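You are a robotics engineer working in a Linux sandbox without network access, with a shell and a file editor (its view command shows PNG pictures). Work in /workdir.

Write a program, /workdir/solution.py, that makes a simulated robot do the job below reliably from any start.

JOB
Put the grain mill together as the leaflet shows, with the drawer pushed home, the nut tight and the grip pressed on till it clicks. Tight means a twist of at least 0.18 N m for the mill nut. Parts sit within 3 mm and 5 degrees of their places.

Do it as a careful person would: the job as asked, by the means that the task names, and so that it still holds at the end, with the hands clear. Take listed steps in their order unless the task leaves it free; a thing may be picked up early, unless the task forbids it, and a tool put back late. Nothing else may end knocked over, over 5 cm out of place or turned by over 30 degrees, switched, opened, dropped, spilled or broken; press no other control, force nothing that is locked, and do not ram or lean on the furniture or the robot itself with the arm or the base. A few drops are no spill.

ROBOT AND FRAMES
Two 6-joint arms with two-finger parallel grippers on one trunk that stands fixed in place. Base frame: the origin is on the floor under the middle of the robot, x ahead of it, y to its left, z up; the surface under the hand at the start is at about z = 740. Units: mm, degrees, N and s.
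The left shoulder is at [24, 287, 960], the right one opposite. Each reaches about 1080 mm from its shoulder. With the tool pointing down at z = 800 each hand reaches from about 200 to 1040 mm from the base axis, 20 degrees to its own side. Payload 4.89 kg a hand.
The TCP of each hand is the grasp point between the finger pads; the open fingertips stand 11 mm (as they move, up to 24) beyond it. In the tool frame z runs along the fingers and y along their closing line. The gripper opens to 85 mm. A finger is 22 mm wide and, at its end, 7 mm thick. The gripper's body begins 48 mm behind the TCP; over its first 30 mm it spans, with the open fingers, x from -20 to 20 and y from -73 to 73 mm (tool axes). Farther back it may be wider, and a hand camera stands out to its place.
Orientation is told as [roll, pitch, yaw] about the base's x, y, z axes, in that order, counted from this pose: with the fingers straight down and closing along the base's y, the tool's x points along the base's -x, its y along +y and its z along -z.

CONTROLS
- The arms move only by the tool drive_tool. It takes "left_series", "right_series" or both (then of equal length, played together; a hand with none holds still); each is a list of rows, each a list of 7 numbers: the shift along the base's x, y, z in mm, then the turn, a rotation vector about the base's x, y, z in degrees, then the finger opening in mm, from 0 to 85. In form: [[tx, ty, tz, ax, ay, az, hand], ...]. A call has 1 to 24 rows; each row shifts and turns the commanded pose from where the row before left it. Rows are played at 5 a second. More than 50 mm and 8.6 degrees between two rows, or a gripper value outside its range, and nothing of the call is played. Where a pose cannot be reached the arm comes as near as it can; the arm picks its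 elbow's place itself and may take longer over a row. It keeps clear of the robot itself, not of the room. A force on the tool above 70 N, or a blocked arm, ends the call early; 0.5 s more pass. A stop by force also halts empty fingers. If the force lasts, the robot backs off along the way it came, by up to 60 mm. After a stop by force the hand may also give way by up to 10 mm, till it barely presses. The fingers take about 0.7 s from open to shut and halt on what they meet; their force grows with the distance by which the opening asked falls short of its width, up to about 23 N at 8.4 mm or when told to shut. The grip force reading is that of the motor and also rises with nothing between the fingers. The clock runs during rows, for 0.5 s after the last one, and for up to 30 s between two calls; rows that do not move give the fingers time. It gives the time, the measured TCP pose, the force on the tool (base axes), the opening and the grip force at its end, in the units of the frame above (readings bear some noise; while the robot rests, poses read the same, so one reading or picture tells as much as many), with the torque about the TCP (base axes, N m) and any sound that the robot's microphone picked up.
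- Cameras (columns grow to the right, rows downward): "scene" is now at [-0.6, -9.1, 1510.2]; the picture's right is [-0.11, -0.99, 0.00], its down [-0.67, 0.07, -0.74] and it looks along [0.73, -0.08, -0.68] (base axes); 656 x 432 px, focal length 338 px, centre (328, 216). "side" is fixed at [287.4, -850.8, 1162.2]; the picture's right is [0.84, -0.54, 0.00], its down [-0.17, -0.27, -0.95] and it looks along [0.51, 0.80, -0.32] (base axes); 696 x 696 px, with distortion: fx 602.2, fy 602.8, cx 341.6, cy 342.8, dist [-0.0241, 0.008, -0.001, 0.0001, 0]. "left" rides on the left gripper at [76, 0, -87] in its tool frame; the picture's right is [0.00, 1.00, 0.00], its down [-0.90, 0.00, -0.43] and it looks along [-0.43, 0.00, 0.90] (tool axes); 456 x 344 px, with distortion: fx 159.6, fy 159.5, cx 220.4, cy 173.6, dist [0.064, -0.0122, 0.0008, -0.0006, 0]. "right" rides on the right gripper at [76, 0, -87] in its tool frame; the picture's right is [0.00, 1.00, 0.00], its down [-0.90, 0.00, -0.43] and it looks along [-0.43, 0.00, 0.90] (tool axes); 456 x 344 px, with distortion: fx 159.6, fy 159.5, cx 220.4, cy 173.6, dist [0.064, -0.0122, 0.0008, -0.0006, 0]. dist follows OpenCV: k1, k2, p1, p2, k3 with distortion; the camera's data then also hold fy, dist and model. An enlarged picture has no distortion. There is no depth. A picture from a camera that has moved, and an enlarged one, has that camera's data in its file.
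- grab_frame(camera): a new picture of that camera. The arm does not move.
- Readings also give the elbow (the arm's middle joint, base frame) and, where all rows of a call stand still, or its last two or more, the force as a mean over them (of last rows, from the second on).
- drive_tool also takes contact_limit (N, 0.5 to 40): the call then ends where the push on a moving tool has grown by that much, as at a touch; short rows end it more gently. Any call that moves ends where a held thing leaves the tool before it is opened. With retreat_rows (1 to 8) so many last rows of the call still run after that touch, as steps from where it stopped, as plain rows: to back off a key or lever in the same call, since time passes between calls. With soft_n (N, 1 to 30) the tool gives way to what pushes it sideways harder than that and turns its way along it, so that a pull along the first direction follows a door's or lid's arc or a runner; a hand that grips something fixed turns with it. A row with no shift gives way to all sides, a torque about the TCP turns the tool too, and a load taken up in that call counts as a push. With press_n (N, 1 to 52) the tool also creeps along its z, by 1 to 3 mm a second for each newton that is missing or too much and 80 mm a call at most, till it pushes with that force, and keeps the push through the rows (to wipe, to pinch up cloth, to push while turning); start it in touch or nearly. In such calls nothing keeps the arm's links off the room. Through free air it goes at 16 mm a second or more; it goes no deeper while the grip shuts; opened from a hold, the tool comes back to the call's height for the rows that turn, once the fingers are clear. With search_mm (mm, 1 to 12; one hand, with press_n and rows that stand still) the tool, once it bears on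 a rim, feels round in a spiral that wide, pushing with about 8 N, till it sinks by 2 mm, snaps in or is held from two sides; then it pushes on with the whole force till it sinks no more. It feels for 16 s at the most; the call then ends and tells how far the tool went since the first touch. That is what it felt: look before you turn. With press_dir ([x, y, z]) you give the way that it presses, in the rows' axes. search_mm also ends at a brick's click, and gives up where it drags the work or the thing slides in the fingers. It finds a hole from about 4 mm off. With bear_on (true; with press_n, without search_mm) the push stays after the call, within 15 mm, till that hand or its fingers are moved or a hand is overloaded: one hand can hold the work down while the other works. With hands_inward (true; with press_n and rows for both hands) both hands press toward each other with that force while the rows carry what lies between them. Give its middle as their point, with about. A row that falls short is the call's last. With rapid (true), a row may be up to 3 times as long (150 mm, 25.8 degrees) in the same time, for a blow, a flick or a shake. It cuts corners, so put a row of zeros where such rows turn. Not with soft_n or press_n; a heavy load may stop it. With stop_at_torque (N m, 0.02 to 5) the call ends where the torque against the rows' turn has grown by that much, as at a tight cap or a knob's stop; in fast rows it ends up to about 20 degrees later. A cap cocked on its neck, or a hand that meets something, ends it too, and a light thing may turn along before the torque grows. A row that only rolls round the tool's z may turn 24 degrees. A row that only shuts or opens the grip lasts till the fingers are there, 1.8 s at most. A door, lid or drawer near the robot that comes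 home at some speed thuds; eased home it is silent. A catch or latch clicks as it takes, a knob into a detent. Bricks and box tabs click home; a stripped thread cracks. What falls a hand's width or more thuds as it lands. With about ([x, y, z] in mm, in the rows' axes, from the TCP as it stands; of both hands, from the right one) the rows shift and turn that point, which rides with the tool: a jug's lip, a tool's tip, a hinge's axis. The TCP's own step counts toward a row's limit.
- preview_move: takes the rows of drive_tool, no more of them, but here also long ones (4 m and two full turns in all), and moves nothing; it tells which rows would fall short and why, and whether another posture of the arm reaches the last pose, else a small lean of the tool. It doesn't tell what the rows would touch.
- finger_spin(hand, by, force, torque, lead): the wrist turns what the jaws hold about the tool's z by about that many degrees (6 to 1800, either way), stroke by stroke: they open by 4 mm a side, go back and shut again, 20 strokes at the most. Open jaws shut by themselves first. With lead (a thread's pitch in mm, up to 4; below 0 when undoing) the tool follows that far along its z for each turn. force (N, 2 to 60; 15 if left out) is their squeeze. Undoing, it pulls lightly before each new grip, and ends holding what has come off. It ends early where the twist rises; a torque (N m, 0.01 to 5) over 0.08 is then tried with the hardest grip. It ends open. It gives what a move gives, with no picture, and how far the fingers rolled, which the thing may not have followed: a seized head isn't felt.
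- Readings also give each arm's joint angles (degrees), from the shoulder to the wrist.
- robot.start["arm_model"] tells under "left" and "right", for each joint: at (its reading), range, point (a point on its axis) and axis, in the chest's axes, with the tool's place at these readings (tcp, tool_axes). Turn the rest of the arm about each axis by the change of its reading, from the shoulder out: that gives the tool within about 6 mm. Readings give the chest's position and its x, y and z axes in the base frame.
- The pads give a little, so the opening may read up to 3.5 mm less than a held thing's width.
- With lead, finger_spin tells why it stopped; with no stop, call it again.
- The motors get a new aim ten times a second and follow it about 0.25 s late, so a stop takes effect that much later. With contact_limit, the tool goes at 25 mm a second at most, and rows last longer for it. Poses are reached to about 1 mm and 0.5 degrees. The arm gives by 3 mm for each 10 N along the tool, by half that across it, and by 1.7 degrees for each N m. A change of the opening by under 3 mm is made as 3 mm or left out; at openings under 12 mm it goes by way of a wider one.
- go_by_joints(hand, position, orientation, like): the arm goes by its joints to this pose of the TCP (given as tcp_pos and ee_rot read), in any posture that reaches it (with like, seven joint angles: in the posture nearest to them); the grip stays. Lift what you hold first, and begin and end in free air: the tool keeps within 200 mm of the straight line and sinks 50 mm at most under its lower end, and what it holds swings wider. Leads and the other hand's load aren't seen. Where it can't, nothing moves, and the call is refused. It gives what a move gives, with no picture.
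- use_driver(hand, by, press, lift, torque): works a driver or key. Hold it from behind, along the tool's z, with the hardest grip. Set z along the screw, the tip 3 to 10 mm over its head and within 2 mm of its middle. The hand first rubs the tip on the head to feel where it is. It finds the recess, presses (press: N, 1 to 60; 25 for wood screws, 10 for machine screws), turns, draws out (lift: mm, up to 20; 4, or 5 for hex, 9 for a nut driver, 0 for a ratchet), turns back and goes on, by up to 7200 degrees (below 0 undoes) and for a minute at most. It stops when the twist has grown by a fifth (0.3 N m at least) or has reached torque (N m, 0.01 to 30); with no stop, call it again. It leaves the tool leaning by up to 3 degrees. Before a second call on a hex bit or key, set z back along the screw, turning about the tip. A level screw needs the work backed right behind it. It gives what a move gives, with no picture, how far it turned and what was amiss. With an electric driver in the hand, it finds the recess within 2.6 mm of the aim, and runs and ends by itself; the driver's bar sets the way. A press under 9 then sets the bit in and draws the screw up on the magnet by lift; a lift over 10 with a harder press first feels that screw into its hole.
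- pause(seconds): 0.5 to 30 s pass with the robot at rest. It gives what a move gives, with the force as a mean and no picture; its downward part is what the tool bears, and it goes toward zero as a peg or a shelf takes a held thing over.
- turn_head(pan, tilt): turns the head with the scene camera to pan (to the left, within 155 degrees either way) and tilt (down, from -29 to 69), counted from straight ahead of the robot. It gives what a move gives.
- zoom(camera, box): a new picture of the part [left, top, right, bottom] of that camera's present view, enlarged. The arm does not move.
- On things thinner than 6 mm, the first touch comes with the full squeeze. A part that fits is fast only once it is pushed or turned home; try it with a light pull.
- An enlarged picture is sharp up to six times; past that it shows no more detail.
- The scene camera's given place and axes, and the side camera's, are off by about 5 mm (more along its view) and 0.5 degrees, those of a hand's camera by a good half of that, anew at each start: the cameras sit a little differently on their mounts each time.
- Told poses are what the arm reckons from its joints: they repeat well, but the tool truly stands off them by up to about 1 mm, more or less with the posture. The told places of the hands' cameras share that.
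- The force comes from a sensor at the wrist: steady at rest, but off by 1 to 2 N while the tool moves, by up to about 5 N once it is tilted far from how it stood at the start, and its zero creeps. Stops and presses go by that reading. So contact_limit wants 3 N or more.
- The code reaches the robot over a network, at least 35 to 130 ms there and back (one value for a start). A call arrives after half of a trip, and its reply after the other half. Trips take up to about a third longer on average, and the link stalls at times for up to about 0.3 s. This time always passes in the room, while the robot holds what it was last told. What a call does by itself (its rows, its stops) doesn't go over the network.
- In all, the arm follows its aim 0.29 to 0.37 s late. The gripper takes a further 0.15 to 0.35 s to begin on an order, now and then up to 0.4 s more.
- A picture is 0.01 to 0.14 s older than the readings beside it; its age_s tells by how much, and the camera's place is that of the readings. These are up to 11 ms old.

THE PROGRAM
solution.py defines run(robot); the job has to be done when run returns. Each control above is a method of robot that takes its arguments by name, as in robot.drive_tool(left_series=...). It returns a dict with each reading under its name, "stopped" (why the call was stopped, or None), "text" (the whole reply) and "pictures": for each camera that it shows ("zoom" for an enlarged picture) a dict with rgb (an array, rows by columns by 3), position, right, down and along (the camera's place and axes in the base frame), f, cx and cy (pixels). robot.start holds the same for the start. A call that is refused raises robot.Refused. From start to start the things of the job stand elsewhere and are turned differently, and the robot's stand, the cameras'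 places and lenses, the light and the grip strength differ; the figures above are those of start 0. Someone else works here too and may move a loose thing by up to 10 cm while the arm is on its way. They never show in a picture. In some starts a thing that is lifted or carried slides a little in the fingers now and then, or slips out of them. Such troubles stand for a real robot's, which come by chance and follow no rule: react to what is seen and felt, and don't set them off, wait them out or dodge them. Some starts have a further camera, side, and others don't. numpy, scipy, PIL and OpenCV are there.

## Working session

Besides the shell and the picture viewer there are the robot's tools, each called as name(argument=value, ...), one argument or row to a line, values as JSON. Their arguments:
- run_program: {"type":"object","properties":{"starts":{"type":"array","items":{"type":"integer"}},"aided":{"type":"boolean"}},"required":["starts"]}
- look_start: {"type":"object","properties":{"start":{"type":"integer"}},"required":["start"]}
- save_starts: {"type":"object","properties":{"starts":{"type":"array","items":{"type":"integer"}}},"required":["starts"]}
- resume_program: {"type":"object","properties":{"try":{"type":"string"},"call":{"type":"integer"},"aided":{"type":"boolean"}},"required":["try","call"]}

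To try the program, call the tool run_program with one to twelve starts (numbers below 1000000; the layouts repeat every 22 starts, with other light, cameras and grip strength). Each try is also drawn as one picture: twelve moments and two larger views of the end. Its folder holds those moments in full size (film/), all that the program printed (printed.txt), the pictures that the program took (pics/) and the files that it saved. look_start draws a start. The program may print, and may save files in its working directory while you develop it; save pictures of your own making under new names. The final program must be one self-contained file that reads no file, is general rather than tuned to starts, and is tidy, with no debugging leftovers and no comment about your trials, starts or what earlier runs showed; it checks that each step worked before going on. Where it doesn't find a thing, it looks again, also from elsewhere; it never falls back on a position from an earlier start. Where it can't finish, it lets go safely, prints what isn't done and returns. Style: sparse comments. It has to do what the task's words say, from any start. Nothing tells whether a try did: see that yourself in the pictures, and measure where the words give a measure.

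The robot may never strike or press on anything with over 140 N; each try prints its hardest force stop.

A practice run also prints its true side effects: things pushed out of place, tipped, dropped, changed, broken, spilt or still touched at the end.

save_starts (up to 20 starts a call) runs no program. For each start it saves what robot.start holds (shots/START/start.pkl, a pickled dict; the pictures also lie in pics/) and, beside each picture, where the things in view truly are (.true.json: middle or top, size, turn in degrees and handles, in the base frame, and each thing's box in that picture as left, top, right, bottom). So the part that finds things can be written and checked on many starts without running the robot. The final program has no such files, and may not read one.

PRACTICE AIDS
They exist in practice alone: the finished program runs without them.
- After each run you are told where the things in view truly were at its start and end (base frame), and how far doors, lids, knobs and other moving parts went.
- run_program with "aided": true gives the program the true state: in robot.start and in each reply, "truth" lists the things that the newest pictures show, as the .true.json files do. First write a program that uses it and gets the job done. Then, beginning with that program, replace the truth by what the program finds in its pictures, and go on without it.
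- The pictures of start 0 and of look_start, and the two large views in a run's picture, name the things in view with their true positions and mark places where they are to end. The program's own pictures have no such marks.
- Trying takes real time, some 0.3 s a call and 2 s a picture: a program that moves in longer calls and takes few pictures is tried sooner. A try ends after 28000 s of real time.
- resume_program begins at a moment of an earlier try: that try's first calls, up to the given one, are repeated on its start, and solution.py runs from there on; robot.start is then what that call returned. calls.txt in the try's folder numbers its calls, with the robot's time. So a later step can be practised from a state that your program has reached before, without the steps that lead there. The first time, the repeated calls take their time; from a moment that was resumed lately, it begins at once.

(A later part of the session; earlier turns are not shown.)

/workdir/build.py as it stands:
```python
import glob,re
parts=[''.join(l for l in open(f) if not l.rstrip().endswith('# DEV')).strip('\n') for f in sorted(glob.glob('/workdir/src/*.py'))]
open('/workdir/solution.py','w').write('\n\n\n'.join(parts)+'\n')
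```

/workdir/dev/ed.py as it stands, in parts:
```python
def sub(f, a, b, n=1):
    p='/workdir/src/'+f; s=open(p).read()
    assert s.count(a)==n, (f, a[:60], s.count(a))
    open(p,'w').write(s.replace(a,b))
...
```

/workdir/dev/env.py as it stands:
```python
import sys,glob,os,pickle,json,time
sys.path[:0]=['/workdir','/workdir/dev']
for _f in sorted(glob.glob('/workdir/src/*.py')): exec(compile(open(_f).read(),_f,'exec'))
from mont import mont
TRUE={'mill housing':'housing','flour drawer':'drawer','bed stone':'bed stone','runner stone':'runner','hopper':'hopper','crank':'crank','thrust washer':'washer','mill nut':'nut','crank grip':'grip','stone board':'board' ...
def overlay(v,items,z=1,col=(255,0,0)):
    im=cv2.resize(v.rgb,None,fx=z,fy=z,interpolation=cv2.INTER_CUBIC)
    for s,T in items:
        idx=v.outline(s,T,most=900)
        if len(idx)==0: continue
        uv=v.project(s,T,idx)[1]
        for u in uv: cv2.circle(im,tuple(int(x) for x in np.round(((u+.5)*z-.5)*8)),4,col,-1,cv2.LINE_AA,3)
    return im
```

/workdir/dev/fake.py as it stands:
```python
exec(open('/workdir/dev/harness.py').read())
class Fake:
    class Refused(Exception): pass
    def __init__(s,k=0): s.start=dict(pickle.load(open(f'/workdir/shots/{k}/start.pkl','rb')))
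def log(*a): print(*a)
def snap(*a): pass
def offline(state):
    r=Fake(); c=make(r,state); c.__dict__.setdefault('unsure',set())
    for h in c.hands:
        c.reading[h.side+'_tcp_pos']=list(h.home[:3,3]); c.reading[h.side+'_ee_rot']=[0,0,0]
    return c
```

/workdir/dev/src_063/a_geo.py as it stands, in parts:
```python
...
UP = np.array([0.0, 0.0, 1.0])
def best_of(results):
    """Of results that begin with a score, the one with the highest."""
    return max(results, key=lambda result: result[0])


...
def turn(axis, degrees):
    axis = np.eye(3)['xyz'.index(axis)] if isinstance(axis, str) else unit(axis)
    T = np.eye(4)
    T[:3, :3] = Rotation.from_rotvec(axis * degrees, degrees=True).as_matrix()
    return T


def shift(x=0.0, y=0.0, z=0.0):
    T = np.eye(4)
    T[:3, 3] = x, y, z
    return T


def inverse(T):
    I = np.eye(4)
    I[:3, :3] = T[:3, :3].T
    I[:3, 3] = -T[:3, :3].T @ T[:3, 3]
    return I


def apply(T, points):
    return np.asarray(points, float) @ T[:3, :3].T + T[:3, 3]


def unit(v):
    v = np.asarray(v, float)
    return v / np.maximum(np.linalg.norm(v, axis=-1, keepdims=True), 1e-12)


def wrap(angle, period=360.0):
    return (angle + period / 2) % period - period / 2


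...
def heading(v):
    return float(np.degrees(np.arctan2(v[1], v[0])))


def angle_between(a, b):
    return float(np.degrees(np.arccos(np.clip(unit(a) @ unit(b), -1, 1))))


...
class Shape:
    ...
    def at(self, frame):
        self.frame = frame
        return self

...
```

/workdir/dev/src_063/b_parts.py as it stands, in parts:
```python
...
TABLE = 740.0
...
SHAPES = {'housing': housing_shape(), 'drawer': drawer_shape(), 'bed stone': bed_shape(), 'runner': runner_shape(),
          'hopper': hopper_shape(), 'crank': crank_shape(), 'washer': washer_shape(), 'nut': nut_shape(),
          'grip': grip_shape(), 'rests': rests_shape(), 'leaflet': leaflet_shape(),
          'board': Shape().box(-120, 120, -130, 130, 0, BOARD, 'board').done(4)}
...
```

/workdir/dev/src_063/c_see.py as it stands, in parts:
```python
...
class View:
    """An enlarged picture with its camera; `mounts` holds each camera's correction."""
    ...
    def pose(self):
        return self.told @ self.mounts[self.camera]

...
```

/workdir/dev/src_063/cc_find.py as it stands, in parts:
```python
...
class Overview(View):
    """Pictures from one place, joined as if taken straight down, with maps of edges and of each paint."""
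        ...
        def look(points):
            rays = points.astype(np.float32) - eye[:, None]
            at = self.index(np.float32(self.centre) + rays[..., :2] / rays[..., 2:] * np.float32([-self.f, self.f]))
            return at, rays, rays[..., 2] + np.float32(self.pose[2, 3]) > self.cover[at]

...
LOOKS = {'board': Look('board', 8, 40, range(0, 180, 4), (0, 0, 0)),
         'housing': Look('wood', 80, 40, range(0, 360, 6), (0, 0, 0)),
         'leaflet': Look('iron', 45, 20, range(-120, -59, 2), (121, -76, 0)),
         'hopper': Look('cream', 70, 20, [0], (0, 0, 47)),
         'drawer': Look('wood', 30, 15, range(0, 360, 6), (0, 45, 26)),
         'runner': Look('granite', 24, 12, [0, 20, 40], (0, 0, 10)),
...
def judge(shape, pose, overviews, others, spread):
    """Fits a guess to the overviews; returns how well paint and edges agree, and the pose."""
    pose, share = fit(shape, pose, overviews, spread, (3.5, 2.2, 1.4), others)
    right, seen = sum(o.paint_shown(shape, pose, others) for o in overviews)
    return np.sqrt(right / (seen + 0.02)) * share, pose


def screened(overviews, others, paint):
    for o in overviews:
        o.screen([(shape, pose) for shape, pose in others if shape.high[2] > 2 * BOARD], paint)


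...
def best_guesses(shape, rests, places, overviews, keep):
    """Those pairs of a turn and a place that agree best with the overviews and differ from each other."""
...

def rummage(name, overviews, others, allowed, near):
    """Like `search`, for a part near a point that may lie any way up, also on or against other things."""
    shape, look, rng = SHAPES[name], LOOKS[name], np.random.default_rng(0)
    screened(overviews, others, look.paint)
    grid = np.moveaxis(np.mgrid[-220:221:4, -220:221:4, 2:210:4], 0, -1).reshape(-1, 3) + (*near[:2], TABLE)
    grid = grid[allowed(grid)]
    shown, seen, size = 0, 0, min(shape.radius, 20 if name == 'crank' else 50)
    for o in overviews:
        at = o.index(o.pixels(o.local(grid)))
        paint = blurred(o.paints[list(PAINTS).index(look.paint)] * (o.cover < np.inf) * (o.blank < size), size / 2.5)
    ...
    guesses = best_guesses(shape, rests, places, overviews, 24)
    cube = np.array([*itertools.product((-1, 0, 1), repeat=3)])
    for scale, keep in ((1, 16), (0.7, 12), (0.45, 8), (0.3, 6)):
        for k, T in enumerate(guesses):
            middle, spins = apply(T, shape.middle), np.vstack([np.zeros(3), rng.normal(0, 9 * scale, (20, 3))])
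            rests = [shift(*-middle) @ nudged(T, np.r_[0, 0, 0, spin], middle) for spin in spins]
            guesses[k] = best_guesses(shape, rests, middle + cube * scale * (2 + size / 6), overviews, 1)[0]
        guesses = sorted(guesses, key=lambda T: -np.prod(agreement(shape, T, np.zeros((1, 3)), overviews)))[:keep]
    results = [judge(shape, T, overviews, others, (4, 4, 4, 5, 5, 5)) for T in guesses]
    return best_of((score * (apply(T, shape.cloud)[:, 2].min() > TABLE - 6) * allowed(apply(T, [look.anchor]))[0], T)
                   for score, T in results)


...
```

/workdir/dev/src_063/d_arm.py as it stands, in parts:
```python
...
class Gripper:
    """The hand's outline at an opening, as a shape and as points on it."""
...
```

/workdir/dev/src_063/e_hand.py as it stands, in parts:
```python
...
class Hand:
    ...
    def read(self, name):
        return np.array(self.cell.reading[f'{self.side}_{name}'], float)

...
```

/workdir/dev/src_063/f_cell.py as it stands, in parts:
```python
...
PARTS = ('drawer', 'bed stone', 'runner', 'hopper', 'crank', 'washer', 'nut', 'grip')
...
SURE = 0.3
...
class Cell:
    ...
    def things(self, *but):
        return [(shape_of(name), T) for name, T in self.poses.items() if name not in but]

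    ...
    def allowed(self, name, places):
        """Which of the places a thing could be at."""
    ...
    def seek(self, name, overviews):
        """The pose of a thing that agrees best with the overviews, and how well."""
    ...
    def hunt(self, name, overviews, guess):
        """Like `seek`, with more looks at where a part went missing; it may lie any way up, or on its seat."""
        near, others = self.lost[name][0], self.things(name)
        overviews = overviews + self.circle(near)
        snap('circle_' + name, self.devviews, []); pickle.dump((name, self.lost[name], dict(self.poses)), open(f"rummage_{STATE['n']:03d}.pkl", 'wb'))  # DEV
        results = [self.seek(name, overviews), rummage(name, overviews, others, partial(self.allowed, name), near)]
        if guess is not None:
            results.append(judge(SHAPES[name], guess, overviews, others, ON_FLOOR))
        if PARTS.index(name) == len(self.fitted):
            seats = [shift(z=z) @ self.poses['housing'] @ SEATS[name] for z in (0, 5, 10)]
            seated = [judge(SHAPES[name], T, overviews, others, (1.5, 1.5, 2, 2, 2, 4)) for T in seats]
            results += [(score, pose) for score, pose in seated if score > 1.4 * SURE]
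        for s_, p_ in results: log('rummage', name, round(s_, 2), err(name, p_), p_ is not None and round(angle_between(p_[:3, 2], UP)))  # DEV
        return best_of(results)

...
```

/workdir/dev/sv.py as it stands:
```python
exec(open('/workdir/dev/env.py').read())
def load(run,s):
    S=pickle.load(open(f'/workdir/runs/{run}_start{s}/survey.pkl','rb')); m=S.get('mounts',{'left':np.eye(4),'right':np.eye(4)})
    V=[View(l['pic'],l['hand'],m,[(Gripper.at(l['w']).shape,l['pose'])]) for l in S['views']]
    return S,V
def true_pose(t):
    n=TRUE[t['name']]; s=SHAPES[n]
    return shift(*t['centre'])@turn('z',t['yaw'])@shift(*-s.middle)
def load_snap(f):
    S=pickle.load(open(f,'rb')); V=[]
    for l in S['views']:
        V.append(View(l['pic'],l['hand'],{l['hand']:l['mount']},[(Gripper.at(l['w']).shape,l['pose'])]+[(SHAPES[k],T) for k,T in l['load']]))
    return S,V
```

View /tmp/m.png

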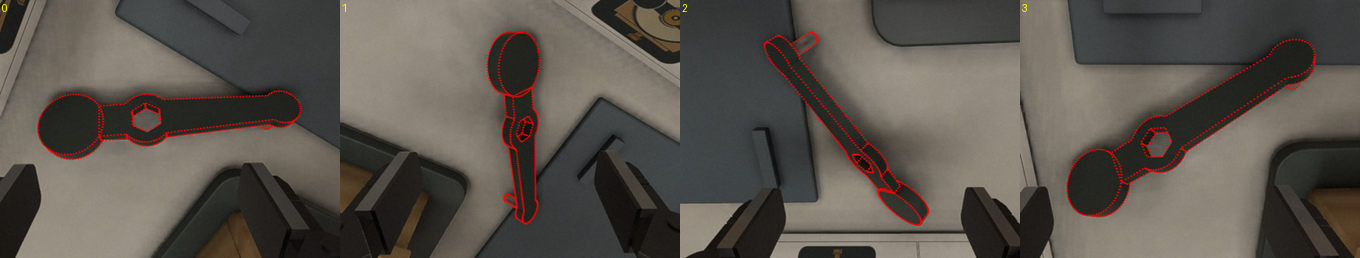

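```bash
cd /workdir; export OMP_NUM_THREADS=1; cat > dev/t_hunt.py <<'E'
exec(open('/workdir/dev/fake.py').read()); exec(open('/workdir/dev/sv.py').read().split('\n',1)[1])
def log(*a): pass
def mk(l): return View(l['pic'],l['hand'],{l['hand']:l['mount']},[(Gripper.at(l['w']).shape,l['pose'])])
c=offline('/workdir/runs/062_start164/state_setback337.pkl'); SH=SHAPES['crank']
def cases(which=None):
    S=pickle.load(open('/workdir/dev/case64.pkl','rb')); T=S['truth']
    for k,r in enumerate(S['rounds']):
        if which is None or '64' in which: yield f'64/{k}',[Overview([mk(l) for l in g]) for g in r],S['poses'],np.array([672.,-69,900]),apply(T,SH.middle),heading(T[:3,0]),131
    for f in sorted(glob.glob('/workdir/runs/*/snap_*circle_crank.pkl')):
        if which is not None and not any(w in f for w in which if w!='64'): continue
        R=os.path.dirname(f)+'/rummage_'+f.split('snap_')[1][:3]+'.pkl'
        if not os.path.exists(R): continue
        S=pickle.load(open(f,'rb')); _,lost,poses=pickle.load(open(R,'rb')); t=S['truth'].get('crank')
        near=lost[0] if isinstance(lost,list) else lost
        yield f[14:26]+'/'+f.split('snap_')[1][:3],[Overview([mk(l) for l in S['views'][i:i+4]]) for i in range(0,len(S['views']),4)],poses,near,np.array(t['centre']),t['yaw'],t['tilt']
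def show(r,m,yaw,tilt):
    s,P=r
    if P is None: return 'none'
    d=np.linalg.norm(apply(P,SH.middle)-m); a=wrap(heading(P[:3,0])-yaw); b=angle_between(P[:3,2],UP)-tilt
    return f"{'ok ' if d<12 and abs(a)<8 and abs(b)<20 and s>SURE else 'BAD'} {s:.2f} d{d:4.0f} y{a:5.0f} t{b:5.0f}"
def setup(poses,near):
    c.poses={k:v for k,v in poses.items() if k!='crank'}; c.lost={'crank':[near]}; c.unsure={'crank'}; c.fitted=list(PARTS[:4])
if __name__=='__main__':
  for tag,O,poses,near,m,yaw,tilt in cases(sys.argv[1:] or None):
    setup(poses,near); t=time.time(); a=c.seek('crank',O); t1=time.time()
    b=rummage('crank',O,c.things('crank'),partial(c.allowed,'crank'),near)
    print(tag,f't{tilt}','| seek',show(a,m,yaw,tilt),'| rummage',show(b,m,yaw,tilt),'| both',show(best_of([a,b]),m,yaw,tilt)[:3],round(t1-t),round(time.time()-t1),flush=True)
E
timeout 560 python dev/t_hunt.py 64 056_start134 058_start134 060_start134
```

```text
64/0 t131 | seek BAD 0.27 d   9 y    1 t -131 | rummage BAD 0.26 d  41 y   -2 t   -9 | both BAD 39 23
64/1 t131 | seek BAD 0.25 d  11 y    0 t   42 | rummage ok  0.37 d   2 y    0 t    6 | both ok  36 20
64/2 t131 | seek BAD 0.29 d   8 y    1 t -131 | rummage ok  0.51 d   0 y    0 t   -0 | both ok  31 19
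64/3 t131 | seek BAD 0.26 d   9 y    1 t -131 | rummage BAD 0.13 d  78 y -175 t  -75 | both BAD 34 19
64/4 t131 | seek BAD 0.26 d  11 y   -0 t   42 | rummage BAD 0.00 d  50 y   -7 t  -51 | both BAD 37 21
056_start134/053 t90 | seek BAD 0.15 d 271 y -129 t   -0 | rummage ok  0.56 d   2 y   -0 t   -0 | both ok  47 21
056_start134/058 t90 | seek BAD 0.17 d 422 y  -46 t   83 | rummage ok  0.60 d   1 y   -0 t    0 | both ok  43 20
056_start134/065 t90 | seek BAD 0.19 d 179 y   21 t   79 | rummage BAD 0.36 d  69 y  -39 t    8 | both BAD 48 21
056_start134/068 t90 | seek BAD 0.15 d 271 y -130 t   -0 | rummage ok  0.56 d   2 y   -1 t   -0 | both ok  43 19
```

```bash
cd /workdir; export OMP_NUM_THREADS=1; cat > dev/t_roll.py <<'E'
__name__='x'; exec(open('/workdir/dev/t_hunt.py').read())
def rolled(pose, overviews, others):
    shape, arm = SHAPES['crank'], shift(14, 0, 4)
    frame = pose @ arm
    rests = [shift(*-frame[:3, 3]) @ turn(UP, 0) @ frame @ turn('z', a) @ turn('x', roll) @ inverse(arm) for a in (0, 180) for roll in range(0, 360, 15)]
    rests = [turn('z', a) @ T for a in (-3, 0, 3) for T in rests]
    across = unit(np.cross(UP, frame[:3, 0]))
    places = np.array([frame[:3, 3] + frame[:3, 0] * x + across * y + UP * z for x in range(-48, 49, 6) for y in (-5, 0, 5) for z in (-12, -6, 0, 6, 12)])
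    screened(overviews, others, 'iron')
    return best_of(judge(shape, T, overviews, others, (4, 4, 4, 5, 5, 5)) for T in best_guesses(shape, rests, places, overviews, 8))
C='/workdir/dev/hunt_cache.pkl'; cache=pickle.load(open(C,'rb')) if os.path.exists(C) else {}
for tag,O,poses,near,m,yaw,tilt in cases(sys.argv[1:] or None):
    setup(poses,near)
    if tag not in cache:
        cache[tag]=c.seek('crank',O),rummage('crank',O,c.things('crank'),partial(c.allowed,'crank'),near); pickle.dump(cache,open(C,'wb'))
    a,b=cache[tag]; t=time.time()
    r=[rolled(x[1],O,c.things('crank')) if x[1] is not None else x for x in (a,b)]
    print(tag,f't{tilt}','| was',show(best_of([a,b]),m,yaw,tilt),'| seek+',show(r[0],m,yaw,tilt),'| rum+',show(r[1],m,yaw,tilt),'| all',show(best_of([a,b]+r),m,yaw,tilt)[:8],round(time.time()-t),flush=True)
E
nohup python dev/t_roll.py > /tmp/roll.txt 2>&1 &
sleep 570; cat /tmp/roll.txt
```

```text
64/0 t131 | was BAD 0.27 d   9 y    1 t -131 | seek+ ok  0.52 d   1 y    0 t   -1 | rum+ ok  0.52 d   1 y    0 t   -1 | all ok  0.52 10
64/1 t131 | was ok  0.37 d   2 y    0 t    6 | seek+ ok  0.38 d   1 y    0 t    2 | rum+ ok  0.37 d   2 y    0 t    5 | all ok  0.38 10
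64/2 t131 | was ok  0.51 d   0 y    0 t   -0 | seek+ ok  0.50 d   0 y    0 t   -0 | rum+ ok  0.50 d   1 y    0 t   -1 | all ok  0.51 9
64/3 t131 | was BAD 0.26 d   9 y    1 t -131 | seek+ ok  0.51 d   1 y    0 t   -1 | rum+ BAD 0.22 d  42 y  178 t  -48 | all ok  0.51 11
64/4 t131 | was BAD 0.26 d  11 y   -0 t   42 | seek+ ok  0.38 d   0 y    0 t    1 | rum+ ok  0.38 d   1 y    0 t   -1 | all ok  0.38 10
028_start22//072 t0 | was ok  0.51 d   2 y   -0 t    2 | seek+ ok  0.51 d   2 y   -0 t    2 | rum+ ok  0.51 d   2 y   -0 t    2 | all ok  0.51 7
028_start23//140 t0 | was BAD 0.31 d  71 y  152 t   74 | seek+ BAD 0.35 d 191 y    1 t   89 | rum+ BAD 0.31 d  81 y  162 t  104 | all BAD 0.35 10
028_start23//145 t0 | was ok  0.60 d   1 y   -0 t    1 | seek+ BAD 0.26 d 187 y  -92 t   84 | rum+ ok  0.61 d   0 y   -0 t    1 | all ok  0.61 10
```

```bash
cd /workdir; cat /tmp/roll.txt; pgrep -af t_roll; cmp solution.py dev/solution_063.py && echo "solution.py is build 063"
```

```text
64/0 t131 | was BAD 0.27 d   9 y    1 t -131 | seek+ ok  0.52 d   1 y    0 t   -1 | rum+ ok  0.52 d   1 y    0 t   -1 | all ok  0.52 10
64/1 t131 | was ok  0.37 d   2 y    0 t    6 | seek+ ok  0.38 d   1 y    0 t    2 | rum+ ok  0.37 d   2 y    0 t    5 | all ok  0.38 10
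64/2 t131 | was ok  0.51 d   0 y    0 t   -0 | seek+ ok  0.50 d   0 y    0 t   -0 | rum+ ok  0.50 d   1 y    0 t   -1 | all ok  0.51 9
64/3 t131 | was BAD 0.26 d   9 y    1 t -131 | seek+ ok  0.51 d   1 y    0 t   -1 | rum+ BAD 0.22 d  42 y  178 t  -48 | all ok  0.51 11
64/4 t131 | was BAD 0.26 d  11 y   -0 t   42 | seek+ ok  0.38 d   0 y    0 t    1 | rum+ ok  0.38 d   1 y    0 t   -1 | all ok  0.38 10
028_start22//072 t0 | was ok  0.51 d   2 y   -0 t    2 | seek+ ok  0.51 d   2 y   -0 t    2 | rum+ ok  0.51 d   2 y   -0 t    2 | all ok  0.51 7
028_start23//140 t0 | was BAD 0.31 d  71 y  152 t   74 | seek+ BAD 0.35 d 191 y    1 t   89 | rum+ BAD 0.31 d  81 y  162 t  104 | all BAD 0.35 10
028_start23//145 t0 | was ok  0.60 d   1 y   -0 t    1 | seek+ BAD 0.26 d 187 y  -92 t   84 | rum+ ok  0.61 d   0 y   -0 t    1 | all ok  0.61 10
029_start22//057 t0 | was ok  0.52 d   1 y   -0 t    7 | seek+ BAD 0.27 d 186 y  -17 t   93 | rum+ ok  0.57 d   1 y   -0 t    0 | all ok  0.57 11
031_start29//051 t0 | was ok  0.53 d   2 y    0 t    1 | seek+ ok  0.53 d   2 y    0 t    1 | rum+ ok  0.53 d   2 y    0 t    1 | all ok  0.53 5
039_start12//005 t3 | was ok  0.48 d   2 y   -1 t   -3 | seek+ ok  0.54 d   2 y   -1 t    0 | rum+ BAD 0.21 d  76 y -142 t   51 | all ok  0.54 10
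051_start116/055 t9 | was ok  0.56 d   3 y    0 t   -0 | seek+ ok  0.56 d   3 y    0 t   -0 | rum+ ok  0.56 d   3 y    0 t   -0 | all ok  0.56 5
051_start120/056 t0 | was ok  0.52 d   9 y    0 t    0 | seek+ BAD 0.56 d  27 y   -0 t  176 | rum+ BAD 0.41 d 120 y -145 t    4 | all BAD 0.56 4
051_start120/065 t0 | was ok  0.49 d   5 y   -0 t    0 | seek+ ok  0.50 d   6 y   -0 t    1 | rum+ BAD 0.43 d 118 y -147 t    1 | all ok  0.50 4
051_start120/072 t0 | was ok  0.50 d   2 y    0 t    0 | seek+ ok  0.54 d   2 y    0 t    1 | rum+ BAD 0.38 d 117 y -138 t   17 | all ok  0.54 5
051_start120/081 t0 | was BAD 0.50 d  14 y    1 t    4 | seek+ BAD 0.61 d  30 y   -0 t  176 | rum+ ok  0.50 d   2 y   -1 t    2 | all BAD 0.61 5
051_start120/090 t0 | was ok  0.53 d   5 y   -0 t    1 | seek+ ok  0.53 d   5 y   -0 t    0 | rum+ ok  0.53 d   5 y   -0 t    1 | all ok  0.53 4
051_start120/095 t0 | was ok  0.50 d   1 y   -0 t    0 | seek+ ok  0.50 d   1 y   -0 t    0 | rum+ ok  0.50 d   1 y   -0 t    0 | all ok  0.50 5
052_start120/007 t0 | was ok  0.54 d   1 y    1 t    0 | seek+ ok  0.56 d   1 y    1 t    1 | rum+ BAD 0.44 d 121 y -154 t    4 | all ok  0.56 5
052_start120/010 t0 | was ok  0.50 d   9 y    1 t    0 | seek+ BAD 0.50 d  24 y    0 t  171 | rum+ BAD 0.50 d 136 y -149 t  158 | all BAD 0.50 5
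053_start120/002 t0 | was ok  0.50 d   1 y   -0 t    2 | seek+ BAD 0.51 d  22 y   -0 t  179 | rum+ ok  0.51 d   1 y   -0 t    2 | all BAD 0.51 5
053_start120/012 t0 | was ok  0.51 d   6 y    0 t    0 | seek+ ok  0.52 d   7 y    0 t    1 | rum+ ok  0.52 d   7 y    0 t    1 | all ok  0.52 5
solution.py is build 063
```

```bash
cd /workdir; timeout 570 tail --pid=18116 -f /dev/null; tail -n +23 /tmp/roll.txt
```

```text
054_start123/045 t18 | was ok  0.51 d   4 y    1 t  -16 | seek+ ok  0.59 d   1 y    1 t    0 | rum+ ok  0.60 d   1 y    1 t    0 | all ok  0.60 10
056_start134/053 t90 | was ok  0.56 d   2 y   -0 t   -0 | seek+ BAD 0.20 d 278 y -126 t  -18 | rum+ ok  0.56 d   2 y   -0 t   -0 | all ok  0.56 9
056_start134/058 t90 | was ok  0.60 d   1 y   -0 t    0 | seek+ BAD 0.19 d 440 y  -40 t  -18 | rum+ ok  0.60 d   1 y   -0 t    0 | all ok  0.60 10
056_start134/065 t90 | was BAD 0.36 d  69 y  -39 t    8 | seek+ BAD 0.34 d 165 y   23 t  -74 | rum+ BAD 0.32 d  54 y  -32 t    8 | all BAD 0.36 9
056_start134/068 t90 | was ok  0.56 d   2 y   -1 t   -0 | seek+ BAD 0.20 d 281 y -127 t  -19 | rum+ ok  0.56 d   1 y   -1 t   -0 | all ok  0.56 10
056_start134/073 t90 | was ok  0.61 d   1 y   -0 t    0 | seek+ BAD 0.20 d 317 y   47 t   31 | rum+ ok  0.61 d   1 y   -0 t    0 | all ok  0.61 9
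056_start134/077 t90 | was BAD 0.27 d  51 y -178 t   11 | seek+ BAD 0.38 d 191 y   24 t   83 | rum+ ok  0.48 d   3 y    0 t   -6 | all ok  0.48 10
```

```bash
cd /workdir; export OMP_NUM_THREADS=1; kill 18116; cat > /tmp/e.py <<'E'
exec(open('/workdir/dev/ed.py').read())
sub('cc_find.py','''def rummage(name, overviews, others, allowed, near):
''','''def likeliest(name, overviews, others, allowed, guesses):
    """Fits guesses that may lie any way up; returns the best one that is at a possible place, and its score."""
    shape, anchor = SHAPES[name], [LOOKS[name].anchor]
    results = [judge(shape, T, overviews, others, (4, 4, 4, 5, 5, 5)) for T in guesses]
    return best_of((score * (apply(T, shape.cloud)[:, 2].min() > TABLE - 6) * allowed(apply(T, anchor))[0], T)
                   for score, T in results)


def rummage(name, overviews, others, allowed, near):
''')
sub('cc_find.py','''    results = [judge(shape, T, overviews, others, (4, 4, 4, 5, 5, 5)) for T in guesses]
    return best_of((score * (apply(T, shape.cloud)[:, 2].min() > TABLE - 6) * allowed(apply(T, [look.anchor]))[0], T)
                   for score, T in results)
''','''    return likeliest(name, overviews, others, allowed, guesses)


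def rolled(name, overviews, others, allowed, pose):
    """Like `search`, for a long part whose line is known: it may be rolled about it, slid along it or reversed."""
    shape, line = SHAPES[name], shift(SHAPES[name].middle[0], 0, LOOKS[name].anchor[2])
    middle, along = (pose @ line)[:3, 3], pose[:3, 0]
    rests = [turn('z', yaw) @ shift(*-middle) @ pose @ line @ turn('z', end) @ turn('x', roll) @ inverse(line)
             for yaw, end, roll in itertools.product((-3, 0, 3), (0, 180), range(0, 360, 15))]
    offsets = np.array([*itertools.product(range(-48, 49, 6), (-5, 0, 5), range(-12, 13, 6))])
    places = middle + offsets @ np.array([along, unit(np.cross(UP, along)), UP])
    screened(overviews, others, LOOKS[name].paint)
    return likeliest(name, overviews, others, allowed, best_guesses(shape, rests, places, overviews, 8))
''')
sub('f_cell.py','''        results = [self.seek(name, overviews), rummage(name, overviews, others, partial(self.allowed, name), near)]
''','''        arguments = name, overviews, others, partial(self.allowed, name)
        results = [self.seek(name, overviews), rummage(*arguments, near)]
        if name == 'crank' and best_of(results)[0] < 1.5 * SURE:
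            askew = [rolled(*arguments, pose) for _, pose in results if pose is not None]
            results += [(score / 1.12, pose) for score, pose in askew]
''')
sub('f_cell.py',"askew = [rolled(*arguments, pose)","tries = [rolled(*arguments, pose)")
sub('f_cell.py',"for score, pose in askew]","for score, pose in tries]")
E
python /tmp/e.py; awk 'length>120 && !/# DEV$/ {print FILENAME": "FNR}' src/*.py
cat > dev/t_roll2.py <<'E'
__name__='x'; exec(open('/workdir/dev/t_hunt.py').read())
cache=pickle.load(open('/workdir/dev/hunt_cache.pkl','rb')); os.chdir('/tmp'); c.devviews=[]; c.circle=lambda p:[]; real=rummage; seek=c.seek
for tag,O,poses,near,m,yaw,tilt in cases(sys.argv[1:] or None):
    if tag not in cache or best_of(cache[tag])[0]>=0.45: continue
    setup(poses,near); t=time.time(); a,b=cache[tag]; c.seek=lambda *x:a
    rummage=real if tag=='64/1' else lambda *x:b
    print(tag,f't{tilt}','| was',show(best_of([a,b]),m,yaw,tilt),'| now',show(c.hunt('crank',O,None),m,yaw,tilt),round(time.time()-t),flush=True)
E
timeout 560 python dev/t_roll2.py 64 028_start23 056_start134
```

```text
64/0 t131 | was BAD 0.27 d   9 y    1 t -131 | now ok  0.46 d   1 y    0 t   -1 10
64/1 t131 | was ok  0.37 d   2 y    0 t    6 | now ok  0.37 d   2 y    0 t    6 28
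64/3 t131 | was BAD 0.26 d   9 y    1 t -131 | now ok  0.45 d   1 y    0 t   -1 9
64/4 t131 | was BAD 0.26 d  11 y   -0 t   42 | now ok  0.32 d   2 y    0 t    2 9
028_start23//140 t0 | was BAD 0.31 d  71 y  152 t   74 | now BAD 0.31 d  71 y  152 t   74 8
056_start134/065 t90 | was BAD 0.36 d  69 y  -39 t    8 | now BAD 0.36 d  69 y  -39 t    8 8
056_start134/077 t90 | was BAD 0.27 d  51 y -178 t   11 | now BAD 0.34 d 190 y   24 t   83 9
```

```bash
cd /workdir; python build.py; python -c "exec(open('solution.py').read())"; awk 'length>120 {print "long", FNR}' solution.py; grep -n "DEV\|devviews\|pickle\|open(\|snap(\|save_state\|[^.]log(\|err(\|truth" solution.py; diff dev/solution_063.py solution.py; cp solution.py dev/solution_067.py; rm -rf dev/src_067; cp -r src dev/src_067
```

```text
715a716,723
> def likeliest(name, overviews, others, allowed, guesses):
>     """Fits guesses that may lie any way up; returns the best one that is at a possible place, and its score."""
>     shape, anchor = SHAPES[name], [LOOKS[name].anchor]
>     results = [judge(shape, T, overviews, others, (4, 4, 4, 5, 5, 5)) for T in guesses]
>     return best_of((score * (apply(T, shape.cloud)[:, 2].min() > TABLE - 6) * allowed(apply(T, anchor))[0], T)
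>                    for score, T in results)
> 
> 
743,745c751,763
<     results = [judge(shape, T, overviews, others, (4, 4, 4, 5, 5, 5)) for T in guesses]
<     return best_of((score * (apply(T, shape.cloud)[:, 2].min() > TABLE - 6) * allowed(apply(T, [look.anchor]))[0], T)
<                    for score, T in results)
---
>     return likeliest(name, overviews, others, allowed, guesses)
> 
> 
> def rolled(name, overviews, others, allowed, pose):
>     """Like `search`, for a long part whose line is known: it may be rolled about it, slid along it or reversed."""
>     shape, line = SHAPES[name], shift(SHAPES[name].middle[0], 0, LOOKS[name].anchor[2])
>     middle, along = (pose @ line)[:3, 3], pose[:3, 0]
>     rests = [turn('z', yaw) @ shift(*-middle) @ pose @ line @ turn('z', end) @ turn('x', roll) @ inverse(line)
>              for yaw, end, roll in itertools.product((-3, 0, 3), (0, 180), range(0, 360, 15))]
>     offsets = np.array([*itertools.product(range(-48, 49, 6), (-5, 0, 5), range(-12, 13, 6))])
>     places = middle + offsets @ np.array([along, unit(np.cross(UP, along)), UP])
>     screened(overviews, others, LOOKS[name].paint)
>     return likeliest(name, overviews, others, allowed, best_guesses(shape, rests, places, overviews, 8))
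1508c1526,1530
<         results = [self.seek(name, overviews), rummage(name, overviews, others, partial(self.allowed, name), near)]
---
>         arguments = name, overviews, others, partial(self.allowed, name)
>         results = [self.seek(name, overviews), rummage(*arguments, near)]
>         if name == 'crank' and best_of(results)[0] < 1.5 * SURE:
>             tries = [rolled(*arguments, pose) for _, pose in results if pose is not None]
>             results += [(score / 1.12, pose) for score, pose in tries]
```

run_program(
  starts=[64,79,80,81,82,83],
)

```text
start 64: the program ran to its end; ended at 976 s after 505 calls; force stops 0; side effects: none; picture: runs/067_start64/film.png
truly, at the start (base frame, mm): mill housing middle [718.0, -60.0, 841.0], turned -90.0 degrees; bed stone middle [588.0, 147.0, 758.0], turned 137.0 degrees; runner stone middle [602.0, 238.0, 790.0], turned -78.0 degrees; hopper middle [732.0, 279.0, 795.0], turned -22.0 degrees; crank middle [770.0, -261.0, 771.0], turned 95.0 degrees; thrust washer middle [705.0, -380.0, 758.0], turned -90.0 degrees; flour drawer middle [653.0, -265.0, 774.0], turned -90.0 degrees; crank grip middle [748.0, -508.0, 753.0], turned -143.0 degrees; mill nut middle [642.0, -361.0, 756.0], turned -121.0 degrees; stone board middle [688.0, 195.0, 744.0], turned -78.0 degrees; crank board middle [705.0, -310.0, 748.0], turned -90.0 degrees
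truly, at the end (base frame, mm): mill housing middle [626.0, -57.0, 841.0], turned -84.0 degrees; bed stone middle [626.0, -57.0, 834.0], turned 95.0 degrees; runner stone middle [625.0, -57.0, 886.0], turned -24.0 degrees; hopper middle [626.0, -57.0, 868.0], turned -46.0 degrees; crank middle [627.0, -70.0, 935.0], turned -85.0 degrees; thrust washer middle [626.0, -57.0, 929.0], turned -59.0 degrees; flour drawer middle [609.0, -59.0, 780.0], turned -84.0 degrees; crank grip middle [634.0, -142.0, 948.0], turned -150.0 degrees; mill nut middle [626.0, -57.0, 939.0], turned -179.0 degrees
truly, parts that move: light switch rocker turns from -7 (shut) to 7 (open) degrees: -7 at the start, -7 to -7 on the way, -7 at the end
Setback: the nut slipped out of the fingers.

start 79: the program ran to its end; ended at 882 s after 429 calls; force stops 0; side effects: none; picture: runs/067_start79/film.png
truly, at the start (base frame, mm): mill housing middle [611.0, -68.0, 841.0], turned -95.0 degrees; bed stone middle [501.0, 86.0, 758.0], turned -55.0 degrees; runner stone middle [510.0, 233.0, 790.0], turned -93.0 degrees; hopper middle [655.0, 138.0, 795.0], turned 25.0 degrees; crank middle [742.0, -282.0, 762.0], turned -95.0 degrees; thrust washer middle [605.0, -380.0, 758.0], turned -90.0 degrees; flour drawer middle [513.0, -260.0, 774.0], turned -177.0 degrees; crank grip middle [651.0, -244.0, 761.0], turned -164.0 degrees; mill nut middle [410.0, -304.0, 748.0], turned 71.0 degrees; stone board middle [581.0, 169.0, 744.0], turned -93.0 degrees; mill leaflet middle [880.0, -70.0, 873.0], turned -90.0 degrees; crank board middle [605.0, -310.0, 748.0], turned -90.0 degrees
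truly, at the end (base frame, mm): mill housing middle [611.0, -68.0, 841.0], turned -95.0 degrees; bed stone middle [611.0, -68.0, 834.0], turned -96.0 degrees; runner stone middle [611.0, -68.0, 886.0], turned -95.0 degrees; hopper middle [611.0, -68.0, 868.0], turned 7.0 degrees; crank middle [610.0, -81.0, 935.0], turned -95.0 degrees; thrust washer middle [611.0, -68.0, 929.0], turned -68.0 degrees; flour drawer middle [594.0, -66.0, 780.0], turned -95.0 degrees; crank grip middle [603.0, -152.0, 948.0], turned -141.0 degrees; mill nut middle [611.0, -68.0, 939.0], turned -120.0 degrees
truly, parts that move: light switch rocker turns from -7 (shut) to 7 (open) degrees: -7 at the start, -7 to -7 on the way, -7 at the end

start 80: the program ran to its end; ended at 890 s after 413 calls; force stops 0; side effects: none; picture: runs/067_start80/film.png
truly, at the start (base frame, mm): mill housing middle [768.0, -33.0, 841.0], turned -87.0 degrees; bed stone middle [618.0, 181.0, 758.0], turned 10.0 degrees; runner stone middle [651.0, 265.0, 790.0], turned -85.0 degrees; hopper middle [782.0, 258.0, 795.0], turned 132.0 degrees; crank middle [840.0, -233.0, 771.0], turned -90.0 degrees; thrust washer middle [755.0, -330.0, 758.0], turned -90.0 degrees; flour drawer middle [703.0, -215.0, 774.0], turned -90.0 degrees; crank grip middle [935.0, -353.0, 753.0], turned -180.0 degrees; mill nut middle [686.0, -298.0, 756.0], turned 8.0 degrees; stone board middle [731.0, 212.0, 744.0], turned -85.0 degrees; crank board middle [755.0, -260.0, 748.0], turned -90.0 degrees
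truly, at the end (base frame, mm): mill housing middle [627.0, -33.0, 841.0], turned -89.0 degrees; bed stone middle [626.0, -33.0, 834.0], turned -90.0 degrees; runner stone middle [627.0, -33.0, 886.0], turned -90.0 degrees; hopper middle [627.0, -33.0, 868.0], turned 106.0 degrees; crank middle [627.0, -46.0, 935.0], turned -90.0 degrees; thrust washer middle [626.0, -32.0, 929.0], turned -61.0 degrees; flour drawer middle [610.0, -33.0, 780.0], turned -89.0 degrees; crank grip middle [627.0, -118.0, 948.0], turned 164.0 degrees; mill nut middle [627.0, -33.0, 939.0], turned -48.0 degrees
truly, parts that move: light switch rocker turns from -7 (shut) to 7 (open) degrees: -7 at the start, -7 to -7 on the way, -7 at the end

start 81: the program ran to its end; ended at 896 s after 424 calls; force stops 0; side effects: none; picture: runs/067_start81/film.png
truly, at the start (base frame, mm): mill housing middle [840.0, -34.0, 841.0], turned 2.0 degrees; bed stone middle [716.0, 170.0, 757.0], turned -149.0 degrees; runner stone middle [773.0, 310.0, 790.0], turned -90.0 degrees; hopper middle [891.0, 268.0, 795.0], turned -113.0 degrees; crank middle [940.0, -233.0, 771.0], turned -90.0 degrees; thrust washer middle [855.0, -330.0, 758.0], turned -90.0 degrees; flour drawer middle [833.0, -228.0, 774.0], turned -173.0 degrees; crank grip middle [954.0, -421.0, 753.0], turned -176.0 degrees; mill nut middle [700.0, -319.0, 748.0], turned -150.0 degrees; crank board middle [855.0, -260.0, 748.0], turned -90.0 degrees; stone board middle [849.0, 251.0, 744.0], turned -90.0 degrees
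truly, at the end (base frame, mm): mill housing middle [655.0, -35.0, 841.0], turned -26.0 degrees; bed stone middle [655.0, -35.0, 834.0], turned 153.0 degrees; runner stone middle [655.0, -35.0, 886.0], turned -145.0 degrees; hopper middle [654.0, -35.0, 868.0], turned -131.0 degrees; crank middle [667.0, -41.0, 935.0], turned -26.0 degrees; thrust washer middle [654.0, -35.0, 929.0], turned -62.0 degrees; flour drawer middle [647.0, -50.0, 780.0], turned -26.0 degrees; crank grip middle [731.0, -72.0, 949.0], turned -81.0 degrees; mill nut middle [655.0, -35.0, 939.0], turned 165.0 degrees
truly, parts that move: light switch rocker turns from -7 (shut) to 7 (open) degrees: -7 at the start, -7 to -7 on the way, -7 at the end

start 82: the program ran to its end; ended at 1267 s after 639 calls; force stops 0; side effects: none; picture: runs/067_start82/film.png
truly, at the start (base frame, mm): mill housing middle [875.0, 130.0, 841.0], turned -90.0 degrees; bed stone middle [716.0, 322.0, 758.0], turned -161.0 degrees; runner stone middle [757.0, 449.0, 790.0], turned -86.0 degrees; hopper middle [896.0, 341.0, 795.0], turned -28.0 degrees; crank middle [981.0, -183.0, 763.0], turned -168.0 degrees; thrust washer middle [873.0, -195.0, 758.0], turned -89.0 degrees; flour drawer middle [761.0, -75.0, 774.0], turned -117.0 degrees; crank grip middle [845.0, -251.0, 759.0], turned -61.0 degrees; mill nut middle [701.0, -176.0, 748.0], turned 51.0 degrees; crank board middle [872.0, -125.0, 748.0], turned -89.0 degrees; stone board middle [836.0, 395.0, 744.0], turned -86.0 degrees
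truly, at the end (base frame, mm): mill housing middle [639.0, 130.0, 841.0], turned -110.0 degrees; bed stone middle [640.0, 130.0, 834.0], turned -111.0 degrees; runner stone middle [640.0, 131.0, 886.0], turned -111.0 degrees; hopper middle [639.0, 131.0, 868.0], turned -58.0 degrees; crank middle [635.0, 118.0, 935.0], turned -110.0 degrees; thrust washer middle [639.0, 130.0, 929.0], turned -53.0 degrees; flour drawer middle [624.0, 137.0, 780.0], turned -110.0 degrees; crank grip middle [610.0, 51.0, 948.0], turned -64.0 degrees; mill nut middle [639.0, 130.0, 939.0], turned 7.0 degrees
Setback: the drawer slipped out of the fingers.
Setback: the hopper has shifted in the fingers.
Setback: the crank slipped out of the fingers.

start 83: the program ran to its end; ended at 1183 s after 604 calls; force stops 0; side effects: none; picture: runs/067_start83/film.png
truly, at the start (base frame, mm): mill housing middle [657.0, -30.0, 841.0], turned -92.0 degrees; bed stone middle [516.0, 139.0, 756.0], turned -66.0 degrees; runner stone middle [583.0, 292.0, 790.0], turned -90.0 degrees; hopper middle [687.0, 246.0, 795.0], turned -12.0 degrees; crank middle [623.0, -368.0, 766.0], turned 72.0 degrees; thrust washer middle [658.0, -331.0, 758.0], turned -88.0 degrees; flour drawer middle [603.0, -215.0, 774.0], turned -90.0 degrees; crank grip middle [717.0, -203.0, 761.0], turned -7.0 degrees; mill nut middle [499.0, -213.0, 748.0], turned -179.0 degrees; crank board middle [655.0, -260.0, 748.0], turned -90.0 degrees; stone board middle [658.0, 232.0, 744.0], turned -90.0 degrees; mill leaflet middle [916.0, 0.0, 873.0], turned -93.0 degrees
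truly, at the end (base frame, mm): mill housing middle [657.0, -30.0, 841.0], turned -92.0 degrees; bed stone middle [657.0, -30.0, 834.0], turned -93.0 degrees; runner stone middle [657.0, -30.0, 886.0], turned -91.0 degrees; hopper middle [657.0, -30.0, 868.0], turned -44.0 degrees; crank middle [657.0, -43.0, 935.0], turned -92.0 degrees; thrust washer middle [657.0, -29.0, 929.0], turned -61.0 degrees; flour drawer middle [640.0, -29.0, 780.0], turned -92.0 degrees; crank grip middle [654.0, -115.0, 948.0], turned 113.0 degrees; mill nut middle [657.0, -30.0, 939.0], turned 109.0 degrees
truly, parts that move: light switch rocker turns from -7 (shut) to 7 (open) degrees: -7 at the start, -7 to -7 on the way, -7 at the end
Setback: the hopper does not sit in its place.
Setback: the crank is not where it was.
```

```bash
cd /workdir && cmp solution.py dev/solution_067.py && echo same && wc solution.py && ls runs | tail -8
```

```text
same
  2419  15110 124083 solution.py
066_start77
066_start78
067_start64
067_start79
067_start80
067_start81
067_start82
067_start83
```

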